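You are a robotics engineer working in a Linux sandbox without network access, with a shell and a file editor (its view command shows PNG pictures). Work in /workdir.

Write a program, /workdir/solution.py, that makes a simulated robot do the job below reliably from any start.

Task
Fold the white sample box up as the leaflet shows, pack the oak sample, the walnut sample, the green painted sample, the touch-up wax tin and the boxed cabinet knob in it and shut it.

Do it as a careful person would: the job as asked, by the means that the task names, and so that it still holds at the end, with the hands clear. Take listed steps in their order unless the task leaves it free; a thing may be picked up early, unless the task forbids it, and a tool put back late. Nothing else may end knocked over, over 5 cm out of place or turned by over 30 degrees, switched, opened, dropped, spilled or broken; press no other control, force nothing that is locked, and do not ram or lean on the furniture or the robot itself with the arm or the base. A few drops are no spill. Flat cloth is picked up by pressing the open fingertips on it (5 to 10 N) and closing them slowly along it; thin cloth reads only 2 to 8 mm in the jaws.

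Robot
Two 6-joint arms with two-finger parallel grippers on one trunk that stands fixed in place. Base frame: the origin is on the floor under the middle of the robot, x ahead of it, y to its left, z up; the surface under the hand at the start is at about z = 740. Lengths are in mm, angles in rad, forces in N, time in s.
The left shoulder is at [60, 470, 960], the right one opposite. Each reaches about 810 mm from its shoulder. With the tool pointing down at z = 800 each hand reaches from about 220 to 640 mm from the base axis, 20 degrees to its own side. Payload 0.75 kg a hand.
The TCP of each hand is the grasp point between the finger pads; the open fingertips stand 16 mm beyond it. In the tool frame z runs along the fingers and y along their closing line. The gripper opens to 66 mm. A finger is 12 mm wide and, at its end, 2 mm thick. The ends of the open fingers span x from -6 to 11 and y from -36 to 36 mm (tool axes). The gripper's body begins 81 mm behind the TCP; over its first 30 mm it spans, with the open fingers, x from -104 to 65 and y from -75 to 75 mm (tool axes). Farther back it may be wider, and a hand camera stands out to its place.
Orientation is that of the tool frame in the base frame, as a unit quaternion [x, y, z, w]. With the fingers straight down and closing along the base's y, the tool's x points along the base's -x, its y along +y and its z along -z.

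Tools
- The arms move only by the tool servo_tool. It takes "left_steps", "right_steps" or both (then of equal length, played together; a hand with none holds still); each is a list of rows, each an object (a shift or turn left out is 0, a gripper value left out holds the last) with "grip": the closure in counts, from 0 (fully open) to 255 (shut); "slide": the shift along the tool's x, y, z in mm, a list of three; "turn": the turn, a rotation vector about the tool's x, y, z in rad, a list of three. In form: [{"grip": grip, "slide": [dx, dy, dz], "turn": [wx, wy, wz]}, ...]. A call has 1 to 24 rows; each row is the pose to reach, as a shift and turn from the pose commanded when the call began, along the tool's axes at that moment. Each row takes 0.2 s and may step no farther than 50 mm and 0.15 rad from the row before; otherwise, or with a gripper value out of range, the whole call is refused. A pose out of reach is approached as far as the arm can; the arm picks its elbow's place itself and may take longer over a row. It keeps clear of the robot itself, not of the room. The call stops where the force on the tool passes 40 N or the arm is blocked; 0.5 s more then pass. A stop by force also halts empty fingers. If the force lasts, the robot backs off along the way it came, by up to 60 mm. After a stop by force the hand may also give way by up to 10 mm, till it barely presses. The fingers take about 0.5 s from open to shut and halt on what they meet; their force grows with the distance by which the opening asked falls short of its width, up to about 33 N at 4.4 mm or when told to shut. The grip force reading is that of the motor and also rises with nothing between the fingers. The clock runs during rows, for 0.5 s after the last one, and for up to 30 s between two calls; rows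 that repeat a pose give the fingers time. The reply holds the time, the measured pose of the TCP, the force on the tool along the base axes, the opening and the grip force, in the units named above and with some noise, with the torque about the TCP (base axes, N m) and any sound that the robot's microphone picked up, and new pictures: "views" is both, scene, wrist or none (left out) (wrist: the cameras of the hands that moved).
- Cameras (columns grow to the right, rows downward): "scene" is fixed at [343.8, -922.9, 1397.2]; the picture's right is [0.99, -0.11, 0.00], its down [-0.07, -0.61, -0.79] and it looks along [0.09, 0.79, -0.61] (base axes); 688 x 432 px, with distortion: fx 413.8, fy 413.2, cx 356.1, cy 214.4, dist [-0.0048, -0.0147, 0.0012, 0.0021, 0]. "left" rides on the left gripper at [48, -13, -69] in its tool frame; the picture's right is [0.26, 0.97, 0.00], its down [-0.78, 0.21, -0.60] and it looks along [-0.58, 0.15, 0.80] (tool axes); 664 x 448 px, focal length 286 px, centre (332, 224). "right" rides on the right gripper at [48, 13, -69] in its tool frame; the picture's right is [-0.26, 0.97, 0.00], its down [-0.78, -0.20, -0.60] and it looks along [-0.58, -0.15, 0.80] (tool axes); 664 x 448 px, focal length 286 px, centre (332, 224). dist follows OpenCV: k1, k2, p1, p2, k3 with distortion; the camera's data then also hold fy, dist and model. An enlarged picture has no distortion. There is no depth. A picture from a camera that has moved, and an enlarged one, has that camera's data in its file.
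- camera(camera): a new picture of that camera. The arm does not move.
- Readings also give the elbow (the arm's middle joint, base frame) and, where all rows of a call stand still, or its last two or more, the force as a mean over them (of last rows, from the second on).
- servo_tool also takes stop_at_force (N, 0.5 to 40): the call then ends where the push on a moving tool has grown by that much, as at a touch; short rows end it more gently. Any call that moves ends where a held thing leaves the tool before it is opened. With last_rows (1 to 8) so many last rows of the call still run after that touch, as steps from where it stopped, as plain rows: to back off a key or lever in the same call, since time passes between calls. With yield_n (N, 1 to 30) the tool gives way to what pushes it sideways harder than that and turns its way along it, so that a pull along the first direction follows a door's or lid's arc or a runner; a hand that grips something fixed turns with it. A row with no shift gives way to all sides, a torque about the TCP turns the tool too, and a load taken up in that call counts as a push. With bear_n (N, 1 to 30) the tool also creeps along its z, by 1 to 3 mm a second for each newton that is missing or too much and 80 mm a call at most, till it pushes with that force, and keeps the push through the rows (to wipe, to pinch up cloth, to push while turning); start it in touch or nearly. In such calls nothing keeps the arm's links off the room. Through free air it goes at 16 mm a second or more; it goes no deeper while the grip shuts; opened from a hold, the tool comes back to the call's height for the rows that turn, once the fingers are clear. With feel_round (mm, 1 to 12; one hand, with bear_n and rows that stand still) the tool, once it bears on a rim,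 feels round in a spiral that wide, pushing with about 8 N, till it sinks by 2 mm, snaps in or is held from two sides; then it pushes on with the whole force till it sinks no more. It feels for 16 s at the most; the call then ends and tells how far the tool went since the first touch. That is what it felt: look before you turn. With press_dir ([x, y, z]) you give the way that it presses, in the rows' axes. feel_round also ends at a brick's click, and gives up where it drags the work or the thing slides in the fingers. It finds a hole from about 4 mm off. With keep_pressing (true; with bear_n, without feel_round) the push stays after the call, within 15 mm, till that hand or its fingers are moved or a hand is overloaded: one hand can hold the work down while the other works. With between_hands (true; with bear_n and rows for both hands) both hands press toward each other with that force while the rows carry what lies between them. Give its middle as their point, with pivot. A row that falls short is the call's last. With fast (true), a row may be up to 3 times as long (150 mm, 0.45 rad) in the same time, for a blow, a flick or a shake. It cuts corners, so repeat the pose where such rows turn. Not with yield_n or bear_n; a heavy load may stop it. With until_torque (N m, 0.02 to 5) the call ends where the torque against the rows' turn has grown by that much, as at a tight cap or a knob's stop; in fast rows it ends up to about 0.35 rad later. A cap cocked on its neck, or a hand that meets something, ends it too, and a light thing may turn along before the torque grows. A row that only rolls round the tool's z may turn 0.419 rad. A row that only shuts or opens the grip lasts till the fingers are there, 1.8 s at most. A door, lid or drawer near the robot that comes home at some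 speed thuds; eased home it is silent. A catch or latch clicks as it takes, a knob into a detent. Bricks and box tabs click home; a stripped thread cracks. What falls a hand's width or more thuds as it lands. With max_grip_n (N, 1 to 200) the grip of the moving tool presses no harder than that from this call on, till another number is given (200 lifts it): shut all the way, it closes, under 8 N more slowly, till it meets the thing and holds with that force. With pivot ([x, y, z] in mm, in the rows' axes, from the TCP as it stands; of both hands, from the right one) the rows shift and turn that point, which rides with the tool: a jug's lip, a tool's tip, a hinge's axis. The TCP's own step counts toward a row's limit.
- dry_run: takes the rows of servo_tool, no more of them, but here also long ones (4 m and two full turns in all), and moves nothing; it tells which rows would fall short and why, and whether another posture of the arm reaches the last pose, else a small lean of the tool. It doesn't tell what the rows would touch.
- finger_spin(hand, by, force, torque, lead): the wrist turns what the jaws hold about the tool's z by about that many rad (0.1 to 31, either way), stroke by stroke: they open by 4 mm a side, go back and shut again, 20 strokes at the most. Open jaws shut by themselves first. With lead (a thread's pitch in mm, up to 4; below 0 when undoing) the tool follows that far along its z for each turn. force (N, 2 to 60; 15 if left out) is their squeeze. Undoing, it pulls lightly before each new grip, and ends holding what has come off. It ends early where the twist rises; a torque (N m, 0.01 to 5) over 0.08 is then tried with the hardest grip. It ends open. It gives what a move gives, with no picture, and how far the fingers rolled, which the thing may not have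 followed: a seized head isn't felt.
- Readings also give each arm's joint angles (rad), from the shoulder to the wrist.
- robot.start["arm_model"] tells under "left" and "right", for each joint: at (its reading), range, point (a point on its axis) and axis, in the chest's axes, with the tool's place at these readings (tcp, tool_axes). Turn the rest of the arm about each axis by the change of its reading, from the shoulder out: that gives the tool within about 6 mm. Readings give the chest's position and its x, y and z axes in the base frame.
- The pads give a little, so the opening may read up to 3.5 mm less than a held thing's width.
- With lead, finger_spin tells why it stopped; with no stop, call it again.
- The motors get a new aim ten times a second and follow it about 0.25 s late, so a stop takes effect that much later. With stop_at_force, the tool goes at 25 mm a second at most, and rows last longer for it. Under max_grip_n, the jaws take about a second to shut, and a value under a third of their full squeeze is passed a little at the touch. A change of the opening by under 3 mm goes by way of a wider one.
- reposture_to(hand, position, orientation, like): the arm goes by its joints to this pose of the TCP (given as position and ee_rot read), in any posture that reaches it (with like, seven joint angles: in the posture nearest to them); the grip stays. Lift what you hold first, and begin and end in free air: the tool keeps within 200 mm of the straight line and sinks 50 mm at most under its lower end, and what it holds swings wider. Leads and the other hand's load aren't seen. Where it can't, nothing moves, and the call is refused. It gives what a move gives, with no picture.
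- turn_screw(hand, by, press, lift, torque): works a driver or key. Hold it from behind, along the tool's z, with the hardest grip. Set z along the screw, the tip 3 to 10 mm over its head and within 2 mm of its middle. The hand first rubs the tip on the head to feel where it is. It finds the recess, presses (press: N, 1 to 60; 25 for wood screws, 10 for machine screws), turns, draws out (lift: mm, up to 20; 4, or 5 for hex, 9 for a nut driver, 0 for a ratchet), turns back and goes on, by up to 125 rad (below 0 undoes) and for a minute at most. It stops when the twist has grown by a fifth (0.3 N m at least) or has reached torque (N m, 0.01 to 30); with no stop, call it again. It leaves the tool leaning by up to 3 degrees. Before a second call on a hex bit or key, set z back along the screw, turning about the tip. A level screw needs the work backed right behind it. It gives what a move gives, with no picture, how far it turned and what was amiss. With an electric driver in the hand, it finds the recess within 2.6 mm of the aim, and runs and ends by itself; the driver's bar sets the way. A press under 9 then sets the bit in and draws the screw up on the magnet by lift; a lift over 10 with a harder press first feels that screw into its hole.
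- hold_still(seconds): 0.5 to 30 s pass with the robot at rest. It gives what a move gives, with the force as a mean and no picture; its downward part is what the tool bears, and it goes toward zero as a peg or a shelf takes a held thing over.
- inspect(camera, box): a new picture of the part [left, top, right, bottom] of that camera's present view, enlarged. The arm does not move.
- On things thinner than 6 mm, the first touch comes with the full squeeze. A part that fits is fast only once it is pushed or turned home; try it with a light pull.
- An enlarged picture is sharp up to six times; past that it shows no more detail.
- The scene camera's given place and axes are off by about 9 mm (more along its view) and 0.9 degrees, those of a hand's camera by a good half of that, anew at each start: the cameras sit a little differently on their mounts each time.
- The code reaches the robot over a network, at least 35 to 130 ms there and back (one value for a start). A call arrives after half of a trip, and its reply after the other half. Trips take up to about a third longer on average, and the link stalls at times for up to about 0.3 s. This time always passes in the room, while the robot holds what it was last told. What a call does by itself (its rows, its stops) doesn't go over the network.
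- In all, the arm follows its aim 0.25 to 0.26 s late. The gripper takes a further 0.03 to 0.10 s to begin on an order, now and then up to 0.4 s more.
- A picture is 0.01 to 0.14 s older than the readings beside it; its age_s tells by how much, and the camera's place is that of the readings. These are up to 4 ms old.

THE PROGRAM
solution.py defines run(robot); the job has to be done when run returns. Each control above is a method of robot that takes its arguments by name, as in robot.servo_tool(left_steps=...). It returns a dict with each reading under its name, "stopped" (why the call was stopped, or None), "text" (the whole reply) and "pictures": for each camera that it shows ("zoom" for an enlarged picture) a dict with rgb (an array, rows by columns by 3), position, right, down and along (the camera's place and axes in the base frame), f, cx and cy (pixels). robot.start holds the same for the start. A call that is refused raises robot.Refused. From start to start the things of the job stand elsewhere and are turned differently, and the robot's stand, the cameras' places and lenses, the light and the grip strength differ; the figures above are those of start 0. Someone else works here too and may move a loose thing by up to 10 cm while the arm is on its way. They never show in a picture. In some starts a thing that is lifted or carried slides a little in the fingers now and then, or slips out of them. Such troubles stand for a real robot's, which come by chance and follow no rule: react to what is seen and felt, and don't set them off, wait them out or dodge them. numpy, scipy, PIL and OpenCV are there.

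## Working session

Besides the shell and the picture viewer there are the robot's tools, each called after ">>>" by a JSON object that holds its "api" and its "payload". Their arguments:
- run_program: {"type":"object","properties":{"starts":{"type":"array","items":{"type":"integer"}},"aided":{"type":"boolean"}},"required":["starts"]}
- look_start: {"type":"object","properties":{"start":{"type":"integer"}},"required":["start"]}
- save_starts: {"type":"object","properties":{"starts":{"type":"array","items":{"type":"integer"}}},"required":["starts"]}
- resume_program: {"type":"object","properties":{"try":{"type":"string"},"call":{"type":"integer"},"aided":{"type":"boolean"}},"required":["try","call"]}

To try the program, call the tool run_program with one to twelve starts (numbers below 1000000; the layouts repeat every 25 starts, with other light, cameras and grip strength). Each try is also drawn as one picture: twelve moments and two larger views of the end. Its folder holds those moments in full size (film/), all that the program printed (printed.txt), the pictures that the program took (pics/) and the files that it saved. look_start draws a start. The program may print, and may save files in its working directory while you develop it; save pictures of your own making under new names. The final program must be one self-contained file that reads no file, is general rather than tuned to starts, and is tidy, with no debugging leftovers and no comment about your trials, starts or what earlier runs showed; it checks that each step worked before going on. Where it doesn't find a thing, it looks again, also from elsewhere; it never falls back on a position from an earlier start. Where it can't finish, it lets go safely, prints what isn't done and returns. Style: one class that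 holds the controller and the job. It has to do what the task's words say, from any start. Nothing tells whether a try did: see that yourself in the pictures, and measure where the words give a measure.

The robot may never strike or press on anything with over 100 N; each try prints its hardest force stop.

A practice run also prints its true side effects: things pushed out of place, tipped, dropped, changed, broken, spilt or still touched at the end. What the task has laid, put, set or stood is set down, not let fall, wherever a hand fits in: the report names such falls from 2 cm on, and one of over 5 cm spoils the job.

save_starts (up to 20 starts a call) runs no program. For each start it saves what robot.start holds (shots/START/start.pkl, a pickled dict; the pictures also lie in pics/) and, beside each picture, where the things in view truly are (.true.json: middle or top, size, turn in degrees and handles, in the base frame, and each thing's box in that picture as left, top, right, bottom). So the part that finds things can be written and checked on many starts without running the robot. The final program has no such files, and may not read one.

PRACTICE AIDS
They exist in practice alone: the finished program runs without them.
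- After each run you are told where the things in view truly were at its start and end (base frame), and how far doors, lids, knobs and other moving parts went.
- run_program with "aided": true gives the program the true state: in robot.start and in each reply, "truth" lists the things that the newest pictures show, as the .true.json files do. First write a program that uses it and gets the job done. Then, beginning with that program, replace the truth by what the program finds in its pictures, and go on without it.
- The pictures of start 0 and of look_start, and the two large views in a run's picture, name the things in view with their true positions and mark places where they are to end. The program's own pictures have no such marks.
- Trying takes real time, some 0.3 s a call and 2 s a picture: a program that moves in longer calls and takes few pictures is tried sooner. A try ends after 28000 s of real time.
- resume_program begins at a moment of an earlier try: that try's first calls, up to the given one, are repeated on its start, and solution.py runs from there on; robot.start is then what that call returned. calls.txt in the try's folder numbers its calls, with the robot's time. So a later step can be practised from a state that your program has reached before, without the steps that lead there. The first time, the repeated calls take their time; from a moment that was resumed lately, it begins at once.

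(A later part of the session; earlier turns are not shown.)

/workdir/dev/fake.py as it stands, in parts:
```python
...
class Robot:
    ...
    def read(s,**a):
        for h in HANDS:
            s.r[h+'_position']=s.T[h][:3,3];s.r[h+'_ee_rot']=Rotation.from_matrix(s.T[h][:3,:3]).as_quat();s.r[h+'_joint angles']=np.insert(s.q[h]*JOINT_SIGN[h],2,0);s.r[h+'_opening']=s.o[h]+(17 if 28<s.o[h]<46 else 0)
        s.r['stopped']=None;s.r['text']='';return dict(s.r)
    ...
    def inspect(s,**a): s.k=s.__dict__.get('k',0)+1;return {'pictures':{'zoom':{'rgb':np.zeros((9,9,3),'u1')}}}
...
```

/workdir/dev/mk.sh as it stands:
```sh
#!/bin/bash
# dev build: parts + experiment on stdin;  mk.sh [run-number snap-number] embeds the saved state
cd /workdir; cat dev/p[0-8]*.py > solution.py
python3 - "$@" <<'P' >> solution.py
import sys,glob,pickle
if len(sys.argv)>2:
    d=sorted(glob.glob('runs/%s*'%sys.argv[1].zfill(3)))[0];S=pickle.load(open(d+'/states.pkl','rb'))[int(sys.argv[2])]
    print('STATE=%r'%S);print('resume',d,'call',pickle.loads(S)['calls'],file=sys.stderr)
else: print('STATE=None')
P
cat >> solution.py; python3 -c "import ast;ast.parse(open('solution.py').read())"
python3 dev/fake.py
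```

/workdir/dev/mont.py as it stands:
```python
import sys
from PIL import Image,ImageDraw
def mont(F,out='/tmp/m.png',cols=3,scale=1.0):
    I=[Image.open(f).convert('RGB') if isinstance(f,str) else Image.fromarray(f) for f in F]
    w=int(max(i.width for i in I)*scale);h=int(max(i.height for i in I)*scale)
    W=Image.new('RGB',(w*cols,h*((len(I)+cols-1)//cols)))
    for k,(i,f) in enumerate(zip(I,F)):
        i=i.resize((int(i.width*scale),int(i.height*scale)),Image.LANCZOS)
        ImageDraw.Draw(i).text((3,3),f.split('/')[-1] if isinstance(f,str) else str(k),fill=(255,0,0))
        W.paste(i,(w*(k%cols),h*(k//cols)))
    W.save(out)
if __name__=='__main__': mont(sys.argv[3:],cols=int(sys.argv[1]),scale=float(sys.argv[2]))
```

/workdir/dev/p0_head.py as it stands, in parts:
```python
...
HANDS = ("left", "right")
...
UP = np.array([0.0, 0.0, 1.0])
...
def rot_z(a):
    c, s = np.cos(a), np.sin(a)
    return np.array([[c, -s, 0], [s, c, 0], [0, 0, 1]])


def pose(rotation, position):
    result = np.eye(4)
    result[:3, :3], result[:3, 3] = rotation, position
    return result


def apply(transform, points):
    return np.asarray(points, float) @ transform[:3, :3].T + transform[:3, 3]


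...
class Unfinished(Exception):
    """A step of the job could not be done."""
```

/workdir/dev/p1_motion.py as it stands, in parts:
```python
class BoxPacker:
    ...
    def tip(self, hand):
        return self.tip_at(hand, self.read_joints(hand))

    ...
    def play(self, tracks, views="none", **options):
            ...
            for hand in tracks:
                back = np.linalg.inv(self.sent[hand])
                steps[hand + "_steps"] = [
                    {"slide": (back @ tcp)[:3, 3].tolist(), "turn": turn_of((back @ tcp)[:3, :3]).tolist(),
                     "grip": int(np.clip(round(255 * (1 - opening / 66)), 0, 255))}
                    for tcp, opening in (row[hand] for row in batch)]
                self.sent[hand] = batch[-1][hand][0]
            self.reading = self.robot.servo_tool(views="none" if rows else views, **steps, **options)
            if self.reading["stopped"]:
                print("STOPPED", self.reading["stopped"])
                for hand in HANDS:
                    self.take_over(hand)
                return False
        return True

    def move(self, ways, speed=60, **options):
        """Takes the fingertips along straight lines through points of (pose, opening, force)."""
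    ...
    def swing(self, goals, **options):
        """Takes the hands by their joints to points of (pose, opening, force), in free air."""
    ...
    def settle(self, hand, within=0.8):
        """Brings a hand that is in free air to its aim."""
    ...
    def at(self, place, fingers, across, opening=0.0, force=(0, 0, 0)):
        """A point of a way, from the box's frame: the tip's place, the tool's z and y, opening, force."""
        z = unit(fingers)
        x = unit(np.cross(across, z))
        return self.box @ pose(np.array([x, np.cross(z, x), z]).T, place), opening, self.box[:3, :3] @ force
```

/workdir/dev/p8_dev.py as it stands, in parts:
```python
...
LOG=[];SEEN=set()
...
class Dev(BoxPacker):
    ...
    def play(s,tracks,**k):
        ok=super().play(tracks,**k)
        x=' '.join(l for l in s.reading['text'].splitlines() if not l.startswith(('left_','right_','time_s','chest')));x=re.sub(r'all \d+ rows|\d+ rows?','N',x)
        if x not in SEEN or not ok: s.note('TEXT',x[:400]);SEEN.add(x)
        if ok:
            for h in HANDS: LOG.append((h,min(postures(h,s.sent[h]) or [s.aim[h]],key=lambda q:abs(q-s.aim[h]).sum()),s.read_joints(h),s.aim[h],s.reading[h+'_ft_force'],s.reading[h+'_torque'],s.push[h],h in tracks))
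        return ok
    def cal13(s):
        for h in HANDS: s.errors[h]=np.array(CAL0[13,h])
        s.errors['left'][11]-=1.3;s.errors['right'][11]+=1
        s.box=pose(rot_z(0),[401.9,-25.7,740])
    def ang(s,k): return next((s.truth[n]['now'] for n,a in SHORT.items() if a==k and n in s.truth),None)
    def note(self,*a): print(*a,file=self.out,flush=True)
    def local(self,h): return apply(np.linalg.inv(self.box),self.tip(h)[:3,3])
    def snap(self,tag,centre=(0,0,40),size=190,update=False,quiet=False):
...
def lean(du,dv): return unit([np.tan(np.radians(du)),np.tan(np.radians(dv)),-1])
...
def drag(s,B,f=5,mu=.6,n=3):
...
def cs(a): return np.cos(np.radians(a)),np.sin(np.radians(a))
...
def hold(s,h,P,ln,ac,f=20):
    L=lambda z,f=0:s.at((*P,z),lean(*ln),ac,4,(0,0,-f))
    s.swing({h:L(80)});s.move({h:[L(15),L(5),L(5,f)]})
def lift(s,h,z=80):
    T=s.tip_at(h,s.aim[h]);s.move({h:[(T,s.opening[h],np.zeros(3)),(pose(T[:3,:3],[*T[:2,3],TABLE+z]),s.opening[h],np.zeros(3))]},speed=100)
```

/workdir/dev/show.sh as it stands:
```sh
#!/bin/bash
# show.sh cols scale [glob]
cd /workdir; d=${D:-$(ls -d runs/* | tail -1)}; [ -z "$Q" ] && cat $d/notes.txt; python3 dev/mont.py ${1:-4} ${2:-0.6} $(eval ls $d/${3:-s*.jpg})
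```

View /workdir/start0/pics/000_scene.png

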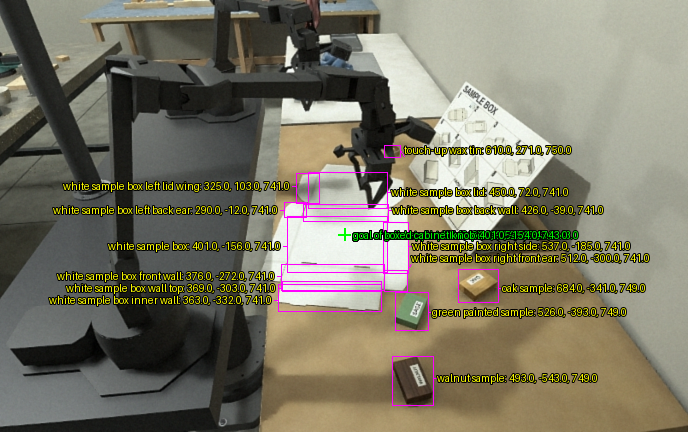

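```bash
cd /workdir; cat runs/028_start13/notes.txt | head -80; sed -n '/^STATE/,$p' solution.py | cut -c1-260; cat shots/13/pics/*scene*.true.json | head -c 5000; ls shots/13 shots/13/pics
```

```text
TEXT right joints allow a turn about the tool's z of: [4.189, -1.745]
TEXT left joints allow a turn about the tool's z of: [2.269, -3.665]
TEXT left joints allow a turn about the tool's z of: [2.094, -3.84]
RS scrape 6 out [165.1   2.5] in [103.7   7.9] 61.6 -> 61.3 8.4 [-2.1 -1.3]
RS scrape 10 out [162.1   2.5] in [100.    8.6] 62.4 -> 62.1 10.0 [-3.8 -1.2]
RS land 4 out [165.4   2.2] in [104.    7.4] 61.6 -> 52.0 12.1 [-1.2 -2. ]
RS land 7 out [165.4   2.4] in [104.    7.7] 61.6 -> 61.0 12.6 [-1.4 -1. ]
RS pinch 2 out [165.9   2.1] in [113.6   4.7] 52.4 -> 52.0 11.6 [-1.  -1.4]
RS scrape 6 out [166.2   2.4] in [104.2   7.5] 62.2 -> 62.1 11.5 [-0.2 -0.4]
RS scrape 10 out [163.5   2.4] in [101.3   8.2] 62.5 -> 62.2 12.6 [-1.8 -1. ]
RS land 4 out [166.3   2.3] in [105.5   7.6] 61.0 -> 52.4 12.1 [-0.4 -0.8]
RS land 7 out [166.4   2.2] in [104.5   7.5] 62.1 -> 54.3 12.3 [-1.2 -1.6]
RS pinch 2 out [166.    2.1] in [113.7   4.6] 52.4 -> 52.0 11.6 [-0.4 -1.2]
RS scrape 6 out [166.7   2.3] in [105.2   7.3] 61.8 -> 61.8 13.1 [ 0.  -0.4]
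RS scrape 10 out [164.9   2.5] in [103.1   8.2] 62.1 -> 61.8 13.6 [-1.  -0.4]
TEXT right joints allow a turn about the tool's z of: [4.189, -1.92]
RS land 4 out [166.4   2.1] in [105.8   7.3] 60.8 -> 52.0 12.0 [-0.4 -1.2]
RS land 7 out [166.2   2.3] in [104.4   7.9] 62.1 -> 58.0 12.8 [-0.6 -0.4]
RS pinch 2 out [166.5   2.4] in [113.8   4.9] 52.8 -> 51.8 11.7 [ 0.  -1.2]
TEXT right joints allow a turn about the tool's z of: [4.014, -1.92]
TEXT left joints allow a turn about the tool's z of: [2.443, -3.491]
[383.8 -43.6]
TEXT right joints allow a turn about the tool's z of: [3.316, -2.793]
TEXT left joints allow a turn about the tool's z of: [1.92, -4.014]
TEXT right hand out of reach, approached as far as the arm can: row 2 (row 2: the arm would meet the robot's body; short by 13.0 mm and 0.0 rad) right joints allow a turn about the tool's z of: [0.0, -0.349]
TEXT right hand out of reach, approached as far as the arm can: row 1 (row 1: the arm would meet the robot's body; short by 15.0 mm and 0.0 rad) right joints allow a turn about the tool's z of: [0.0, -0.349]
TEXT right hand out of reach, approached as far as the arm can: row 1 (row 1: the arm would meet the robot's body; short by 14.0 mm and 0.0 rad) right joints allow a turn about the tool's z of: [0.0, -0.349]
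TEXT right hand out of reach, approached as far as the arm can: row 1 (row 1: the arm would meet the robot's body; short by 8.0 mm and 0.0 rad) right joints allow a turn about the tool's z of: [0.0, -0.349]
LS scrape 6 out [-170.4   47.8] in [-110.3   53.3] 60.4 -> 60.8 0.3 [4.2 0.4]
TEXT right hand out of reach, approached as far as the arm can: row 1 (row 1: the arm would meet the robot's body; short by 11.0 mm and 0.017 rad) right joints allow a turn about the tool's z of: [3.316, -2.793]
TEXT right hand out of reach, approached as far as the arm can: row 1 (row 1: the arm would meet the robot's body; short by 20.0 mm and 0.017 rad) right joints allow a turn about the tool's z of: [3.316, -2.793]
TEXT right hand out of reach, approached as far as the arm can: row 1 (row 1: the arm would meet the robot's body; short by 19.0 mm and 0.0 rad) right joints allow a turn about the tool's z of: [3.316, -2.793]
TEXT right hand out of reach, approached as far as the arm can: row 1 (row 1: the arm would meet the robot's body; short by 18.0 mm and 0.0 rad) right joints allow a turn about the tool's z of: [0.0, -2.793]
TEXT right hand out of reach, approached as far as the arm can: row 1 (row 1: the arm would meet the robot's body; short by 20.0 mm and 0.0 rad) right joints allow a turn about the tool's z of: [0.0, -2.793]
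TEXT right hand out of reach, approached as far as the arm can: row 1 (row 1: the arm would meet the robot's body; short by 8.0 mm and 0.017 rad) right joints allow a turn about the tool's z of: [0.0, -2.793]
LS scrape 10 out [-184.1   60.2] in [-124.    65.8] 60.4 -> 60.8 0.3 [0. 0.]
TEXT right hand out of reach, approached as far as the arm can: row 1 (row 1: the arm would meet the robot's body; short by 8.0 mm and 0.017 rad) right joints allow a turn about the tool's z of: [3.316, -2.793]
TEXT right hand out of reach, approached as far as the arm can: row 1 (row 1: the arm would meet the robot's body; short by 25.0 mm and 0.017 rad) right joints allow a turn about the tool's z of: [0.0, -2.793]
TEXT right hand out of reach, approached as far as the arm can: row 1 (row 1: the arm would meet the robot's body; short by 24.0 mm and 0.017 rad) right joints allow a turn about the tool's z of: [0.0, -2.793]
TEXT right hand out of reach, approached as far as the arm can: row 1 (row 1: the arm would meet the robot's body; short by 23.0 mm and 0.017 rad) right joints allow a turn about the tool's z of: [0.0, -2.793]
TEXT right hand out of reach, approached as far as the arm can: row 1 (row 1: the arm would meet the robot's body; short by 9.0 mm and 0.0 rad) right joints allow a turn about the tool's z of: [0.0, -2.793]
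TEXT right joints allow a turn about the tool's z of: [3.316, -2.618]
LS land 4 out [-192.8   72.4] in [-132.8   78.1] 60.3 -> 40.0 0.3 [0. 0.]
TEXT right hand out of reach, approached as far as the arm can: row 2 (row 2: the arm would meet the robot's body; short by 10.0 mm and 0.017 rad) right joints allow a turn about the tool's z of: [2.094, 0.0]
TEXT right hand out of reach, approached as far as the arm can: row 1 (row 1: the arm would meet the robot's body; short by 28.0 mm and 0.035 rad) right joints allow a turn about the tool's z of: [2.094, 0.0]
TEXT right hand out of reach, approached as far as the arm can: row 1 (row 1: the arm would meet the robot's body; short by 25.0 mm and 0.017 rad) right joints allow a turn about the tool's z of: [2.094, 0.0]
TEXT right hand out of reach, approached as far as the arm can: row 1 (row 1: the arm would meet the robot's body; short by 26.0 mm and 0.035 rad) right joints allow a turn about the tool's z of: [2.094, 0.0]
TEXT right hand out of reach, approached as far as the arm can: row 1 (row 1: the arm would meet the robot's body; short by 25.0 mm and 0.035 rad) right joints allow a turn about the tool's z of: [2.094, 0.0]
TEXT right hand out of reach, approached as far as the arm can: row 1 (row 1: the arm would meet the robot's body; short by 11.0 mm and 0.0 rad) right joints allow a turn about the tool's z of: [2.094, 0.0]
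LS land 7 out [-203.6   88. ] in [-144.4   94.2] 59.7 -> 40.4 0.2 [0. 0.]
TEXT right joints allow a turn about the tool's z of: [3.142, -2.793]
TEXT right hand out of reach, approached as far as the arm can: row 1 (row 1: the arm would meet the robot's body; short by 21.0 mm and 0.052 rad) right joints allow a turn about the tool's z of: [3.142, -2.793]
TEXT right hand out of reach, approached as far as the arm can: row 1 (row 1: the arm would meet the robot's body; short by 33.0 mm and 0.07 rad) right joints allow a turn about the tool's z of: [3.142, -2.793]
TEXT right hand out of reach, approached as far as the arm can: row 1 (row 1: the arm would meet the robot's body; short by 34.0 mm and 0.087 rad) right joints allow a turn about the tool's z of: [3.142, -2.793]
TEXT right hand out of reach, approached as far as the arm can: row 1 (row 1: the arm would meet the robot's body; short by 15.0 mm and 0.0 rad) right joints allow a turn about the tool's z of: [3.142, -2.793]
LS pinch 2 out [-208.8   93.9] in [-144.8  107.5] 66.0 -> 40.6 0.2 [0. 0.]
TEXT right joints allow a turn about the tool's z of: [1.222, -0.349]
TEXT right hand out of reach, approached as far as the arm can: row 1 (row 1: the arm would meet the robot's body; short by 32.0 mm and 0.052 rad) right joints allow a turn about the tool's z of: [1.047, 0.0]
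TEXT right hand out of reach, approached as far as the arm can: row 1 (row 1: the arm would meet the robot's body; short by 37.0 mm and 0.07 rad) right joints allow a turn about the tool's z of: [1.047, 0.0]
TEXT right hand out of reach, approached as far as the arm can: row 1 (row 1: the arm would meet the robot's body; short by 15.0 mm and 0.017 rad) right joints allow a turn about the tool's z of: [1.047, 0.0]
TEXT right joints allow a turn about the tool's z of: [3.142, -2.967]
LS scrape 6 out [-234.8   95. ] in [-175.   102.8] 60.4 -> 60.6 0.2 [0. 0.]
TEXT right hand out of reach, approached as far as the arm can: row 13 (row 13: the arm would meet the robot's body; short by 6.0 mm and 0.0 rad) right joints allow a turn about the tool's z of: [1.571, 0.0]
TEXT right hand out of reach, approached as far as the arm can: row 1 (row 1: the arm would meet the robot's body; short by 20.0 mm and 0.017 rad) right joints allow a turn about the tool's z of: [0.698, 0.0]
TEXT right hand out of reach, approached as far as the arm can: row 1 (row 1: the arm would meet the robot's body; short by 41.0 mm and 0.052 rad) right joints allow a turn about the tool's z of: [0.698, 0.0]
TEXT right hand out of reach, approached as far as the arm can: row 1 (row 1: the arm would meet the robot's body; short by 44.0 mm and 0.07 rad) right joints allow a turn about the tool's z of: [0.698, 0.0]
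TEXT right hand out of reach, approached as far as the arm can: row 1 (row 1: the arm would meet the robot's body; short by 47.0 mm and 0.07 rad) right joints allow a turn about the tool's z of: [0.698, 0.0]
TEXT right hand out of reach, approached as far as the arm can: row 1 (row 1: the arm would meet the robot's body; short by 14.0 mm and 0.017 rad) right joints allow a turn about the tool's z of: [0.698, 0.0]
TEXT right hand out of reach, approached as far as the arm can: row 1 (row 1: the arm would meet the robot's body; short by 5.0 mm and 0.017 rad) right joints allow a turn about the tool's z of: [0.698, 0.0]
LS scrape 10 out [-257.8   94.8] in [-198.2  101.2] 60.0 -> 60.0 0.2 [0. 0.]
TEXT right hand out of reach, approached as far as the arm can: row 6 (row 6: the arm would meet the robot's body; short by 12.0 mm and 0.087 rad) right joints allow a turn about the tool's z of: [1.047, 0.0]
TEXT right joints allow a turn about the tool's z of: [2.967, -3.142]
TEXT right joints allow a turn about the tool's z of: [2.618, -3.316]
TEXT right joints allow a turn about the tool's z of: [2.618, -3.491]
TEXT right joints allow a turn about the tool's z of: [2.618, -0.175]
TEXT right hand out of reach, approached as far as the arm can: row 2 (row 2: the arm would meet the robot's body; short by 10.0 mm and 0.017 rad) right joints allow a turn about the tool's z of: [2.618, 0.0]
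TEXT right hand out of reach, approached as far as the arm can: row 1 (row 1: the arm would meet the robot's body; short by 18.0 mm and 0.122 rad) right joints allow a turn about the tool's z of: [2.618, 0.0]
LS land 4 out [-533.4  249.8] in [-475.4  254.6] 60.1 -> 60.1 0.2 [0. 0.]
TEXT right joints allow a turn about the tool's z of: [2.269, -3.665]
TEXT right hand out of reach, approached as far as the arm can: row 2 (row 2: joint 5 at its end (1 is at the shoulder); short by 20.0 mm and 0.052 rad) right joints allow a turn about the tool's z of: [2.269, -3.665]
STATE=None
def run(robot):
    s=Dev(robot);s.cal13();h='right'
    for H,d,sign,k,pitch,hp in(((111.5,-75),(1,0),-1,'RS',(0,20),(-50,-40)),((-111.5,-60),(-1,0),1,'LS',(0,8),(60,-20))):
      def P(*a,fi=0,**k):
        x=piv(s,H,d,sign,*a,pitch=pitch,**k);return x[0],x[1],x[2]-s.box[:3,:3]@[*d,0]*fi
      D=np.array([*d,0.]);p=np.tan(np.radians([*pitch,0]))
      def Q(x,z,fi=0,f=0,a=-5,o=60,oc=None):
        c,n=cs(a);e=D*c+UP*n
        return s.at(np.array([*H,z+5*np.linalg.norm(p)])+D*x-e*o/2,D*n-UP*c+p,sign*e,oc or o,-D*fi-UP*f)
      C=((*H,30),130)
      s.swing({h:Q(60,60)});hold(s,'left',hp,(5,-35),(1,.3,0),18)
      for rep in range(3):
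       for mode,fi in(('scrape',6),('scrape',10),('land',4),('land',7),('pinch',2)):
        s.move({h:[Q(59,8) if mode!='pinch' else P(-3.2,66,66,dz=8)]},max_grip_n=13);s.settle(h)
        w=[Q(59,0),Q(59,0,0,6),Q(59,0,0,6),Q(55,0,fi/2,6),Q(54,0,fi,6),Q(54,0,fi,5),Q(54,0,fi,3)]
        if mode=='scrape': up=[Q(54,0,fi),Q(54,4,fi,-2),Q(53,12,fi,-2)]
        elif mode=='land': up=[Q(54,1,fi,8,-2.5),Q(54,2,fi,18,-1)]+[Q(54,2,fi,18,-1,59,40)]*4+[P(10,57,40,18,fi=2)]
        else: w=[P(-3.2,66,66),P(-3.2,66,66,4),P(-3.2,66,66,10)]+[P(-3.2,58,40,10,fi=fi)]*3+[P(-3.2,58,40,18,fi=fi)]*3;up=[P(1,58,40,18,fi=fi),P(10,57,40,18,fi=fi)]
        s.move({h:w},speed=40);o=s.reading['right_opening'];T=np.linalg.inv(s.box)@s.tip(h);A=apply(T,[0,sign*o/2,0]);B=apply(T,[0,-sign*o/2,0]);b0=s.box
        s.move({h:up},speed=40);s.snap('piv',*C,quiet=True,update=True)
        s.note(k,mode,fi,'out',A[::2],'in',B[::2],o,'->',s.reading['right_opening'],s.ang(k),(s.box-b0)[:2,3])
        s.move({h:[Q(56,10,o=60)]*4+[P(0,64,66,dz=12),P(-5,24,66,dz=12),P(-5,24,66,dz=5),P(-5,24,66,8,dz=5),P(-5,24,66,dz=15)]});s.snap('rel',*C,update=True,quiet=True)
      lift(s,h);lift(s,'left');s.swing({'left':s.at((-20,200,150),lean(0,-20),(1,1,0),4)});s.note(s.box[:2,3])
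{"time_s": 0.0, "things": [{"name": "white sample box", "centre": [402.0, -26.0, 741.0], "size": [223.0, 183.0, 3.0], "yaw": 0.0, "tilt": 0, "foot_top_z": [740.0, 743.0], "box": [335, 187, 457, 307]}, {"name": "oak sample", "centre": [318.0, -321.0, 749.0], "size": [72.0, 46.0, 19.0], "yaw": 34.0, "tilt": 0, "foot_top_z": [740.0, 759.0], "box": [490, 335, 521, 377]}, {"name": "white sample box inside", "top": [402.0, -24.0, 743.0], "size": [196.0, 146.0], "yaw": 0.0}, {"name": "walnut sample", "centre": [674.0, -273.0, 749.0], "size": [72.0, 46.0, 19.0], "yaw": -25.0, "tilt": 0, "foot_top_z": [740.0, 759.0], "box": [542, 198, 582, 230]}, {"name": "green painted sample", "centre": [477.0, -297.0, 749.0], "size": [72.0, 46.0, 19.0], "yaw": 20.0, "tilt": 0, "foot_top_z": [740.0, 759.0]}, {"name": "touch-up wax tin", "centre": [464.0, 543.0, 750.0], "size": [51.0, 51.0, 20.0], "yaw": -27.0, "tilt": 0, "foot_top_z": [740.0, 760.0], "box": [218, 94, 240, 114]}, {"name": "boxed cabinet knob", "centre": [399.0, 433.0, 752.0], "size": [66.0, 44.0, 24.0], "yaw": 70.0, "tilt": 0, "foot_top_z": [740.0, 764.0], "box": [228, 124, 258, 155]}, {"name": "white sample box left front ear", "centre": [263.0, -143.0, 741.0], "handles": [[273.0, -166.0, 741.0]], "moves": "turns", "axis": [-1.0, 0.0, 0.0], "pivot": [262.0, -114.0, 741.0], "now": -0.0, "shut_open": [90.0, 0.0], "box": [391, 307, 430, 341]}, {"name": "white sample box front wall", "centre": [402.0, -145.0, 741.0], "moves": "turns", "axis": [-1.0, 0.0, 0.0], "pivot": [402.0, -117.0, 741.0], "now": -0.0, "shut_open": [90.0, 0.0], "box": [407, 238, 470, 324]}, {"name": "white sample box wall top", "centre": [402.0, -176.0, 741.0], "moves": "turns", "axis": [-1.0, 0.0, 0.0], "pivot": [402.0, -172.0, 741.0], "now": -0.0, "shut_open":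 [90.0, 0.0], "box": [431, 253, 481, 324]}, {"name": "white sample box lid", "centre": [402.0, 208.0, 741.0], "moves": "turns", "axis": [1.0, 0.0, 0.0], "pivot": [402.0, 121.0, 741.0], "now": 0.0, "shut_open": [90.0, 0.0], "box": [256, 141, 374, 241]}, {"name": "white sample box inner wall", "centre": [402.0, -206.0, 741.0], "handles": [[401.0, -225.0, 741.0]], "moves": "turns", "axis": [-1.0, 0.0, 0.0], "pivot": [402.0, -179.0, 741.0], "now": -0.0, "shut_open": [90.0, 0.0], "box": [434, 254, 501, 339]}, {"name": "white sample box left lid wing", "centre": [274.0, 211.0, 741.0], "handles": [[256.0, 224.0, 741.0]], "moves": "turns", "axis": [0.0, 1.0, 0.0], "pivot": [295.0, 208.0, 741.0], "now": 0.0, "shut_open": [90.0, 0.0], "box": [251, 202, 314, 245]}, {"name": "white sample box left side", "centre": [263.0, -26.0, 741.0], "moves": "turns", "axis": [0.0, 1.0, 0.0], "pivot": [290.0, -26.0, 741.0], "now": 0.0, "shut_open": [90.0, 0.0], "box": [320, 258, 405, 327]}, {"name": "white sample box back wall", "centre": [402.0, 94.0, 741.0], "moves": "turns", "axis": [1.0, 0.0, 0.0], "pivot": [402.0, 66.0, 741.0], "now": -0.0, "shut_open": [90.0, 0.0], "box": [315, 175, 394, 257]}, {"name": "white sample box lid flap", "centre": [402.0, 317.0, 741.0], "handles": [[402.0, 333.0, 741.0]], "moves": "turns", "axis": [1.0, 0.0, 0.0], "pivot": [402.0, 294.0, 741.0], "now": 0.0, "shut_open": [90.0, 0.0], "box": [247, 136, 315, 198]}]}shots/13:
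pics
start.pkl

shots/13/pics:
000_left.json
000_left.png
000_left.true.json
000_right.json
000_right.png
000_right.true.json
000_scene.json
000_scene.png
000_scene.true.json
```

```bash
cd /workdir; python3 - <<'E'
p='dev/p1_motion.py';t=open(p).read()
t=t.replace('''            if self.reading["stopped"]:
                print("STOPPED", self.reading["stopped"])
                for hand in HANDS:
''','''            if self.reading["stopped"] or "out of reach" in self.reading["text"]:
                for hand in HANDS if self.reading["stopped"] else tracks:
''')
open(p,'w').write(t)
p='dev/p8_dev.py';t=open(p).read()
t=t.replace("if not l.startswith(('left_','right_','time_s','chest')))","if not l.startswith(('left_','right_','time_s','chest')) and 'joints allow' not in l)")
t=t.replace("        if ok:\n            for h in HANDS: LOG","        if not ok:\n            s.fails=getattr(s,'fails',0)+1\n            if s.fails>2: raise Unfinished('stops')\n        if ok:\n            for h in HANDS: LOG")
t+='''
def mkQ(s,H,d,sign,pitch):
    D=np.array([*d,0.]);p=np.tan(np.radians([*pitch,0]))
    def Q(x,z,fi=0,f=0,a=-5,o=60,oc=None):
        c,n=cs(a);e=D*c+UP*n
        return s.at(np.array([*H,z+5*np.linalg.norm(p)])+D*x-e*o/2,D*n-UP*c+p,sign*e,oc or o,-D*fi-UP*f)
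    return Q
def scrape(s,h,H,d,sign,w=55,pitch=(0,0),fi=6,t1=28,a=-4):
    Q0=mkQ(s,H,d,sign,pitch);Q=lambda *x:Q0(*x,a=a);C=((*H,30),130)
    s.swing({h:Q(w+4,60)});s.move({h:[Q(w+4,8)]});s.settle(h)
    def A(t,f):
        c,n=cs(t);return Q((w-1)*c+1.5*n,1.5+(w-1)*n-1.5*c,f*c+1.2*n,f*n-1.5*c)
    s.move({h:[Q(w+4,0),Q(w+4,0,0,6),Q(w+4,0,0,6),Q(w,0,fi/2,6),Q(w-1,0,fi,6),Q(w-1,0,fi,5),Q(w-1,0,fi,3),Q(w-1,0,fi)]+[A(t,fi) for t in np.linspace(4,t1,4)]},speed=40);s.snap('scr',*C)
    s.move({h:[Q(w+5,w*np.sin(np.radians(t1))-6),Q(w+5,8)]});s.snap('rel',*C,update=True)
def push2(s,h,H,d,sign,w=55,pitch=(0,0),top=160,F=5,a=-4,t0=7):
    Q0=mkQ(s,H,d,sign,pitch);Q=lambda *x:Q0(*x,a=a);C=((*H,30),130);r=w-12
    def B(t,ov,f):
        c,n=cs(t);return Q(w*c+1.5*n-ov*.15,max(0,w*n-ov),f)
    def A(t,f=0):
        c,n=cs(t);return Q0(r*c+1.5*n,1.5+r*n-1.5*c,f*n,-f*c,a=0)
    o=w*np.sin(np.radians(t0))
    s.move({h:[Q(w+5,0),Q(w+4,0,0,3),Q(w,0,2,3),B(t0,o,3),B(t0+8,o+1,3),B(t0+16,o+2,3),B(t0+26,o+3,3),B(45,max(o+2,11),2),B(60,12,2)]+[A(t,F*(.5+.5*(t>120))) for t in np.linspace(75,top,6)]+[A(top,F)]+[A(t) for t in np.linspace(top-15,70,4)]+[Q(25,45),Q(30,80)]},speed=60);s.snap('push',*C,update=True)
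'''
open(p,'w').write(t)
E
dev/mk.sh <<'E'
def run(robot):
    s=Dev(robot);s.cal13();h='right'
    s.swing({'right':s.at((-30,-50,100),lean(0,0),(0,1,0),10),'left':s.at((-30,200,100),lean(0,0),(0,1,0),10)})
    drag(s,pose(rot_z(0),[420,-35,740]))
    lift(s,'left');lift(s,'right')
    for H,d,sign,k,pitch,hp in(((111.5,-75),(1,0),-1,'RS',(0,24),(-40,20)),((-111.5,-60),(-1,0),1,'LS',(0,8),(30,40))):
      s.swing({h:mkQ(s,H,d,sign,pitch)(59,90)});hold(s,'left',hp,(0,-35),(1,.3,0),18)
      scrape(s,h,H,d,sign,pitch=pitch)
      if s.ang(k)<4: scrape(s,h,H,d,sign,pitch=pitch)
      push2(s,h,H,d,sign,pitch=pitch,t0=s.ang(k));lift(s,'left',90)
E
```

```text
Traceback (most recent call last):
  File "/workdir/dev/fake.py", line 44, in <module>
    try: G['run'](Robot(int(os.environ.get('S',13))));print('fake ok')
         ~~~~~~~~^^^^^^^^^^^^^^^^^^^^^^^^^^^^^^^^^^^^
  File "/workdir/solution.py", line 408, in run
    if s.ang(k)<4: scrape(s,h,H,d,sign,pitch=pitch)
       ^^^^^^^^^^
TypeError: '<' not supported between instances of 'NoneType' and 'int'
```

```bash
cd /workdir; sed -i 's/and n in s.truth),None)/and n in s.truth),7)/' dev/p8_dev.py; sed -n '/^STATE/,$p' solution.py | tail -n +2 > /tmp/run.py; dev/mk.sh < /tmp/run.py
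```

```text
call 20 after snap 4 hands 8 slab 49 low 134
call 22 after snap 4 hands 92 slab 49 low 4
call 23 after snap 4 hands 99 slab 36 low 4
call 24 after snap 4 hands 85 slab 11 low 4
call 25 after snap 4 hands 83 slab 20 low 4
call 26 after snap 4 hands 85 slab 10 low 4
call 27 after snap 4 hands 83 slab 18 low 4
call 28 after snap 4 hands 85 slab 10 low 4
call 29 after snap 4 hands 63 slab 7 low 4
call 30 after snap 5 hands 87 slab 7 low 4
call 31 after snap 6 hands 20 slab 7 low 4
call 32 after snap 6 hands 81 slab 59 low 4
fake ok
```

>>> {"api": "run_program", "payload": {"starts": [13], "aided": true}}

```text
start 13: the program ran to its end; ended at 76 s after 57 calls; force stops 0; side effects: none; picture: runs/029_start13/film.png
truly, at the start (base frame, mm): white sample box middle [402.0, -26.0, 741.0], turned 0.0 degrees; oak sample middle [318.0, -321.0, 749.0], turned 34.0 degrees; white sample box inside top [402.0, -24.0, 743.0], turned 0.0 degrees; walnut sample middle [674.0, -273.0, 749.0], turned -25.0 degrees; green painted sample middle [477.0, -297.0, 749.0], turned 20.0 degrees; touch-up wax tin middle [464.0, 543.0, 750.0], turned -27.0 degrees; boxed cabinet knob middle [399.0, 433.0, 752.0], turned 70.0 degrees; white sample box left front ear middle [263.0, -143.0, 741.0], turned to -0.0 degrees (shut 90.0, open 0.0); white sample box front wall middle [402.0, -145.0, 741.0], turned to -0.0 degrees (shut 90.0, open 0.0); white sample box wall top middle [402.0, -176.0, 741.0], turned to -0.0 degrees (shut 90.0, open 0.0); white sample box lid middle [402.0, 208.0, 741.0], turned to 0.0 degrees (shut 90.0, open 0.0); white sample box inner wall middle [402.0, -206.0, 741.0], turned to -0.0 degrees (shut 90.0, open 0.0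); white sample box left lid wing middle [274.0, 211.0, 741.0], turned to 0.0 degrees (shut 90.0, open 0.0); white sample box left side middle [263.0, -26.0, 741.0], turned to 0.0 degrees (shut 90.0, open 0.0); white sample box back wall middle [402.0, 94.0, 741.0], turned to -0.0 degrees (shut 90.0, open 0.0); white sample box lid flap middle [402.0, 317.0, 741.0], turned to 0.0 degrees (shut 90.0, open 0.0)
truly, at the end (base frame, mm): white sample box middle [417.0, -43.0, 741.0], turned -2.0 degrees; oak sample middle [318.0, -321.0, 749.0], turned 34.0 degrees; white sample box inside top [418.0, -41.0, 743.0], turned -2.0 degrees; walnut sample middle [674.0, -273.0, 749.0], turned -25.0 degrees; green painted sample middle [477.0, -297.0, 749.0], turned 20.0 degrees; touch-up wax tin middle [464.0, 543.0, 750.0], turned -27.0 degrees; boxed cabinet knob middle [399.0, 433.0, 752.0], turned 70.0 degrees; white sample box left front ear middle [275.0, -156.0, 742.0], turned to -0.0 degrees (shut 90.0, open 0.0); white sample box left side middle [278.0, -39.0, 742.0], turned to 0.1 degrees (shut 90.0, open 0.0); white sample box back wall middle [421.0, 76.0, 742.0], turned to 0.0 degrees (shut 90.0, open 0.0); white sample box right side middle [557.0, -48.0, 742.0], turned to 0.1 degrees (shut 90.0, open 0.0); white sample box front wall middle [414.0, -162.0, 742.0], turned to 0.3 degrees (shut 90.0, open 0.0); white sample box right back ear middle [560.0, 70.0, 742.0], turned to 0.2 degrees (shut 90.0, open 0.0); white sample box wall top middle [413.0, -193.0, 742.0], turned to -0.0 degrees (shut 90.0, open 0.0); white sample box inner wall middle [412.0, -223.0, 742.0], turned to -0.0 degrees (shut 90.0, open 0.0); white sample box left back ear middle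 [282.0, 79.0, 742.0], turned to 0.2 degrees (shut 90.0, open 0.0)
truly, parts that move: white sample box left front ear turns from 90 (shut) to 0 (open) degrees: -0 at the start, -0 to -0 on the way, -0 at the end; white sample box front wall turns from 90 (shut) to 0 (open) degrees: -0 at the start, -0 to 0.4 on the way, 0.3 at the end; white sample box wall top turns from 90 (shut) to 0 (open) degrees: -0 at the start, -0 to -0 on the way, -0 at the end; white sample box lid turns from 90 (shut) to 0 (open) degrees: 0 at the start, -0.1 to 0 on the way, -0.1 at the end; white sample box inner wall turns from 90 (shut) to 0 (open) degrees: -0 at the start, -0 to -0 on the way, -0 at the end; white sample box left lid wing turns from 90 (shut) to 0 (open) degrees: 0 at the start, 0 to 0.1 on the way, 0.1 at the end; white sample box left side turns from 90 (shut) to 0 (open) degrees: 0 at the start, 0 to 1.1 on the way, 0.1 at the end; white sample box back wall turns from 90 (shut) to 0 (open) degrees: -0 at the start, -0 to 0.2 on the way, 0 at the end
```

```bash
cd /workdir; dev/show.sh 4 0.5
```

```text
TEXT 
1 drag t6 L [-29.2 201.7  18.6] 10.3 R [-25.7 -52.3  18.1] 9.3 | [[420, -33, 742], 0, 0] 
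2 scr t26 L [-43.1  18.    5.8] 4.0 R [ 97.4 -50.   20.1] 60.3 | [[417, -37, 741], -1, 0] 
3 rel t27 L [-43.   18.    5.8] 3.9 R [146.4 -78.6  17.1] 60.3 | [[417, -37, 741], -1, 0] 
4 scr t36 L [-43.2  18.3   5.6] 4.0 R [100.1 -57.2  18.6] 60.3 | [[413, -40, 741], -3, 0] 
5 rel t37 L [-43.1  18.3   5.6] 3.9 R [143.1 -76.9  14. ] 60.3 | [[413, -40, 741], -3, 0] 
6 push t44 L [-41.7  18.9   5.8] 3.9 R [109.4 -76.3  81.5] 60.3 | [[411, -41, 741], -4, 0] 
TEXT stops so far: 1 stopped in row 7 (right hand): the arm was blocked (hand on the other arm); the commanded pose is now the measured one
TEXT stops so far: 1
7 scr t57 L [30.9 38.1  5.8] 4.3 R [-107.7  -66.7   26.7] 60.3 | [[415, -42, 741], -3, 0] 
8 rel t58 L [30.9 38.1  5.8] 4.3 R [-142.9  -58.1   10.5] 60.3 | [[415, -42, 741], -3, 0] 
9 scr t67 L [29.6 38.3  5.8] 4.5 R [-108.5  -66.3   29.4] 60.3 | [[417, -43, 741], -2, 0] LS1
10 rel t68 L [29.5 38.3  5.8] 4.6 R [-144.   -59.1   11. ] 60.3 | [[417, -43, 741], -2, 0] LS1
11 push t74 L [28.1 38.2  5.8] 4.5 R [-112.2  -60.4   81.3] 60.3 | [[418, -43, 741], -2, 0] 
```

```bash
cd /workdir; dev/mk.sh 29 1 <<'E'
def run(robot):
    s=Dev(robot);h='right';w=55
    lift(s,'left');lift(s,'right')
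    for H,d,sign,k,pitch,hp in(((-111.5,-60),(-1,0),1,'LS',(0,8),(30,10)),((111.5,-75),(1,0),-1,'RS',(0,24),(-50,-20))):
      Q=mkQ(s,H,d,sign,pitch);C=((*H,30),130)
      s.swing({h:Q(59,60)});hold(s,'left',hp,(0,-30),(1,.3,0),18)
      def A(t,f):
        c,n=cs(t);return Q((w-1)*c+1.5*n,1.5+(w-1)*n-1.5*c,f*c+1.2*n,f*n-1.5*c)
      for f,f1,f2,top in((4,8,6,12),(4,6,6,12),(3,5,4,12),(4,9,3,12),(4,8,6,12),(4,6,6,12),(3,5,4,12),(4,9,3,12),(4,8,6,30)):
        s.move({h:[Q(59,8)]});s.settle(h)
        s.move({h:[Q(59,0),Q(59,0,0,f),Q(59,0,0,f),Q(55,0,f1/2,f),Q(54,0,f1,f),Q(54,0,f1,f),Q(54,0,f2,2)]},speed=40)
        o=s.reading['right_opening'];T=np.linalg.inv(s.box)@s.tip(h);a=apply(T,[0,sign*o/2,0]);B=apply(T,[0,-sign*o/2,0]);b0=s.box
        s.move({h:[Q(54,.5,f2),Q(54,1,f2),Q(54,1.5,f2)]+[A(t,f2) for t in np.arange(4,top+1,4)]},speed=40);s.snap('piv',*C,quiet=True,update=True)
        s.note(k,f,f1,f2,'out',a,'in',B[::2],o,'->',s.reading['right_opening'],s.ang(k),(s.box-b0)[:2,3],s.local(h))
        s.move({h:[Q(60,15),Q(60,10)]})
      s.snap('rel',*C)
      lift(s,h);lift(s,'left');s.swing({'left':s.at((-20,200,150),lean(0,-20),(1,1,0),4)})
E
```

```text
call 8 after snap 0 hands 73 slab 7 low 6
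call 10 after snap 0 hands 73 slab 6 low 6
call 11 after snap 0 hands 34 slab 5 low 6
call 13 after snap 1 hands 74 slab 8 low 6
fake okresume runs/029_start13 call 4
```

>>> {"api": "resume_program", "payload": {"try": "029_start13", "call": 4, "aided": true}}

```text
start 13: the program crashed; ended at 95 s after 82 calls; force stops 0; side effects: none; picture: runs/030_start13/film.png
truly, at the start (base frame, mm): white sample box middle [402.0, -26.0, 741.0], turned 0.0 degrees; oak sample middle [318.0, -321.0, 749.0], turned 34.0 degrees; white sample box inside top [402.0, -24.0, 743.0], turned 0.0 degrees; walnut sample middle [674.0, -273.0, 749.0], turned -25.0 degrees; green painted sample middle [477.0, -297.0, 749.0], turned 20.0 degrees; touch-up wax tin middle [464.0, 543.0, 750.0], turned -27.0 degrees; boxed cabinet knob middle [399.0, 433.0, 752.0], turned 70.0 degrees; white sample box left front ear middle [263.0, -143.0, 741.0], turned to -0.0 degrees (shut 90.0, open 0.0); white sample box front wall middle [402.0, -145.0, 741.0], turned to -0.0 degrees (shut 90.0, open 0.0); white sample box wall top middle [402.0, -176.0, 741.0], turned to -0.0 degrees (shut 90.0, open 0.0); white sample box lid middle [402.0, 208.0, 741.0], turned to 0.0 degrees (shut 90.0, open 0.0); white sample box inner wall middle [402.0, -206.0, 741.0], turned to -0.0 degrees (shut 90.0, open 0.0); white sample box left lid wing middle [274.0, 211.0, 741.0], turned to 0.0 degrees (shut 90.0, open 0.0); white sample box left side middle [263.0, -26.0, 741.0], turned to 0.0 degrees (shut 90.0, open 0.0); white sample box back wall middle [402.0, 94.0, 741.0], turned to -0.0 degrees (shut 90.0, open 0.0); white sample box lid flap middle [402.0, 317.0, 741.0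], turned to 0.0 degrees (shut 90.0, open 0.0)
truly, at the end (base frame, mm): white sample box middle [442.0, -32.0, 741.0], turned 9.0 degrees; oak sample middle [318.0, -321.0, 749.0], turned 34.0 degrees; white sample box inside top [442.0, -30.0, 743.0], turned 9.0 degrees; walnut sample middle [674.0, -273.0, 749.0], turned -25.0 degrees; green painted sample middle [477.0, -297.0, 749.0], turned 20.0 degrees; touch-up wax tin middle [464.0, 543.0, 750.0], turned -27.0 degrees; boxed cabinet knob middle [399.0, 433.0, 752.0], turned 70.0 degrees; white sample box left side middle [304.0, -52.0, 742.0], turned to 0.1 degrees (shut 90.0, open 0.0); white sample box left front ear middle [322.0, -168.0, 742.0], turned to 0.1 degrees (shut 90.0, open 0.0); white sample box lid middle [408.0, 199.0, 741.0], turned to 0.0 degrees (shut 90.0, open 0.0); white sample box front wall middle [460.0, -150.0, 742.0], turned to 0.3 degrees (shut 90.0, open 0.0); white sample box back wall middle [424.0, 86.0, 741.0], turned to -0.0 degrees (shut 90.0, open 0.0); white sample box wall top middle [464.0, -180.0, 742.0], turned to -0.0 degrees (shut 90.0, open 0.0); white sample box left back ear middle [287.0, 64.0, 742.0], turned to 0.3 degrees (shut 90.0, open 0.0); white sample box left lid wing middle [280.0, 183.0, 742.0], turned to 0.1 degrees (shut 90.0, open 0.0); white sample box inner wall middle [469.0, -210.0, 742.0], turned to -0.0 degrees (shut 90.0, open 0.0)
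truly, parts that move: white sample box left front ear turns from 90 (shut) to 0 (open) degrees: -0 at the start, -0 to 0.1 on the way, 0.1 at the end; white sample box front wall turns from 90 (shut) to 0 (open) degrees: -0 at the start, -0 to 0.4 on the way, 0.3 at the end; white sample box wall top turns from 90 (shut) to 0 (open) degrees: -0 at the start, -0 to -0 on the way, -0 at the end; white sample box lid turns from 90 (shut) to 0 (open) degrees: 0 at the start, 0 to 0 on the way, 0 at the end; white sample box inner wall turns from 90 (shut) to 0 (open) degrees: -0 at the start, -0 to -0 on the way, -0 at the end; white sample box left lid wing turns from 90 (shut) to 0 (open) degrees: 0 at the start, 0 to 0.1 on the way, 0.1 at the end; white sample box left side turns from 90 (shut) to 0 (open) degrees: 0 at the start, 0 to 8.8 on the way, 0.1 at the end; white sample box back wall turns from 90 (shut) to 0 (open) degrees: -0 at the start, -0 to 0.1 on the way, -0 at the end
Traceback (most recent call last):
  File "solution.py", line 405, in run
    s.swing({h:Q(59,60)});hold(s,'left',hp,(0,-30),(1,.3,0),18)
    ~~~~~~~^^^^^^^^^^^^^^
  File "solution.py", line 240, in swing
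    raise Unfinished("a hand cannot reach")
<run_path>.Unfinished: a hand cannot reach
```

```bash
cd /workdir; dev/show.sh 4 0.5
```

```text
TEXT 
LS 4 8 6 out [-158.3  -65.     0.9] in [-97.    5.8] 61.5 -> 60.3 0.2 [5.6 0.2] [-117.7  -64.7   18.3]
LS 4 6 6 out [-165.4  -60.5    0.8] in [-104.    6.] 61.6 -> 61.6 7.9 [1.2 0.4] [-134.2  -61.4   10.6]
LS 3 5 4 out [-164.8  -62.1    0.8] in [-103.7    5.8] 61.3 -> 60.3 0.3 [0.4 0. ] [-117.4  -66.    16.9]
LS 4 9 3 out [-156.8  -64.6    1.1] in [-96.3   6.6] 60.8 -> 60.3 0.5 [6.4 0.8] [-130.5  -58.8   17.6]
LS 4 8 6 out [-161.3  -61.7    0.7] in [-100.     5.8] 61.6 -> 60.3 0.0 [3.6 0.2] [-115.8  -66.2   18.5]
LS 4 6 6 out [-164.6  -60.7    0.8] in [-103.    6.] 61.8 -> 60.3 0.0 [0.6 0.2] [-112.3  -68.5   17.9]
LS 3 5 4 out [-165.6  -60.     0.9] in [-104.2    6.1] 61.6 -> 61.3 8.8 [ 0.2 -0.2] [-134.5  -60.2   11.8]
LS 4 9 3 out [-159.8  -62.5    0.9] in [-99.3   6.2] 60.8 -> 60.3 0.1 [4. 1.] [-128.5  -60.9   15.6]
LS 4 8 6 out [-163.   -60.6    0.9] in [-101.6    6.3] 61.6 -> 60.3 0.1 [1.4 0.2] [-113.4  -67.6   30.5]
11 rel t90 L [20.4 12.1  5.3] 4.6 R [-143.4  -58.8   13. ] 60.3 | [[443, -31, 741], 9, 0] 
```

```bash
cd /workdir; dev/mk.sh 29 1 <<'E'
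def run(robot):
    s=Dev(robot);h='right';w=55
    lift(s,'left');lift(s,'right')
    H,d,sign,k,hp=(-111.5,-40),(-1,0),1,'LS',(40,-10)
    s.swing({h:mkQ(s,H,d,sign,(0,8))(59,60)});hold(s,'left',hp,(0,-30),(1,.3,0),20)
    for pitch,f2,a in((8,4,-5),(8,4,-5),(0,4,-5),(20,4,-5),(8,2,-5),(8,4,-3.5),(20,2,-5),(0,2,-5)):
        Q0=mkQ(s,H,d,sign,(0,pitch));C=((*H,30),130);Q=lambda *x:Q0(*x,a=a)
        s.move({h:[Q(59,8)]});s.settle(h)
        s.move({h:[Q(59,0),Q(59,0,0,3),Q(59,0,0,3),Q(55,0,2.5,3),Q(54,0,5,3),Q(54,0,5,3),Q(54,0,f2,2)]},speed=40)
        L=[]
        for z in(0,1,2,3,4,6,8,10):
            if z: s.move({h:[Q(54,z,f2)]})
            o=s.reading['right_opening'];T=np.linalg.inv(s.box)@s.tip(h);A=apply(T,[0,sign*o/2,0])
            r=s.robot.inspect(camera='right',box=[400,140,520,240]);t={t['name']:t for t in r.get('truth',[])}.get('white sample box left side',{}).get('now')
            if z in(0,3,6): cv2.imwrite('z%d_%02d.jpg'%(s.n,z),r['pictures']['zoom']['rgb'][...,::-1])
            L.append('%.1f,%.1f,%.1f o%.1f a%s'%(*A,o,t))
            if A[0]>-160: break
        s.note(pitch,f2,a,' | '.join(L))
        s.move({h:[Q(60,15),Q(60,10)]});s.snap('rel',*C,update=True,quiet=True)
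E
```

```text
call 5 after snap 0 hands 38 slab 34 low -1
call 6 after snap 0 hands 44 slab 9 low -1
call 7 after snap 0 hands 43 slab 19 low -1
call 8 after snap 0 hands 45 slab 7 low -1
call 9 after snap 0 hands 45 slab 18 low -1
call 10 after snap 0 hands 45 slab 6 low -1
call 11 after snap 0 hands 36 slab 5 low -1
call 12 after snap 1 hands 47 slab 7 low -1
call 13 after snap 2 hands 43 slab 12 low -1
call 14 after snap 2 hands 51 slab 12 low -1
call 15 after snap 2 hands 42 slab 14 low -1
call 16 after snap 2 hands 51 slab 12 low -1
call 17 after snap 2 hands 42 slab 14 low -1
call 18 after snap 2 hands 35 slab 13 low -1
call 19 after snap 3 hands 46 slab 8 low -1
call 20 after snap 4 hands 32 slab 11 low -1
call 21 after snap 4 hands 39 slab 14 low -1
call 22 after snap 4 hands 32 slab 10 low -1
call 23 after snap 4 hands 39 slab 14 low -1
call 24 after snap 4 hands 33 slab 10 low -1
call 25 after snap 4 hands 25 slab 9 low -1
call 26 after snap 5 hands 35 slab 6 low -1
call 27 after snap 6 hands 48 slab 13 low -1
call 28 after snap 6 hands 54 slab 11 low -1
call 29 after snap 6 hands 59 slab 14 low -1
call 30 after snap 6 hands 54 slab 11 low -1
call 31 after snap 6 hands 59 slab 14 low -1
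call 32 after snap 6 hands 49 slab 9 low -1
call 33 after snap 7 hands 60 slab 8 low -1
call 34 after snap 8 hands 44 slab 11 low -1
call 35 after snap 8 hands 50 slab 15 low -1
call 36 after snap 8 hands 43 slab 11 low -1
call 37 after snap 8 hands 49 slab 15 low -1
call 38 after snap 8 hands 43 slab 10 low -1
call 39 after snap 8 hands 36 slab 9 low -1
call 40 after snap 9 hands 46 slab 8 low -1
call 41 after snap 10 hands 40 slab 15 low -1
call 42 after snap 10 hands 48 slab 14 low -1
call 43 after snap 10 hands 40 slab 16 low -1
call 44 after snap 10 hands 48 slab 14 low -1
call 45 after snap 10 hands 40 slab 16 low -1
call 46 after snap 10 hands 34 slab 15 low -1
call 47 after snap 11 hands 43 slab 10 low -1
call 48 after snap 12 hands 52 slab 15 low -1
call 49 after snap 12 hands 53 slab 11 low -1
call 50 after snap 12 hands 59 slab 14 low -1
call 51 after snap 12 hands 54 slab 12 low -1
call 52 after snap 12 hands 59 slab 14 low -1
call 53 after snap 12 hands 48 slab 9 low -1
call 54 after snap 13 hands 60 slab 9 low -1
call 55 after snap 14 hands 34 slab 10 low -1
call 56 after snap 14 hands 40 slab 15 low -1
call 57 after snap 14 hands 33 slab 10 low -1
call 58 after snap 14 hands 39 slab 14 low -1
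call 59 after snap 14 hands 33 slab 10 low -1
call 60 after snap 14 hands 24 slab 9 low -1
call 61 after snap 15 hands 35 slab 6 low -1
fake okresume runs/029_start13 call 4
```

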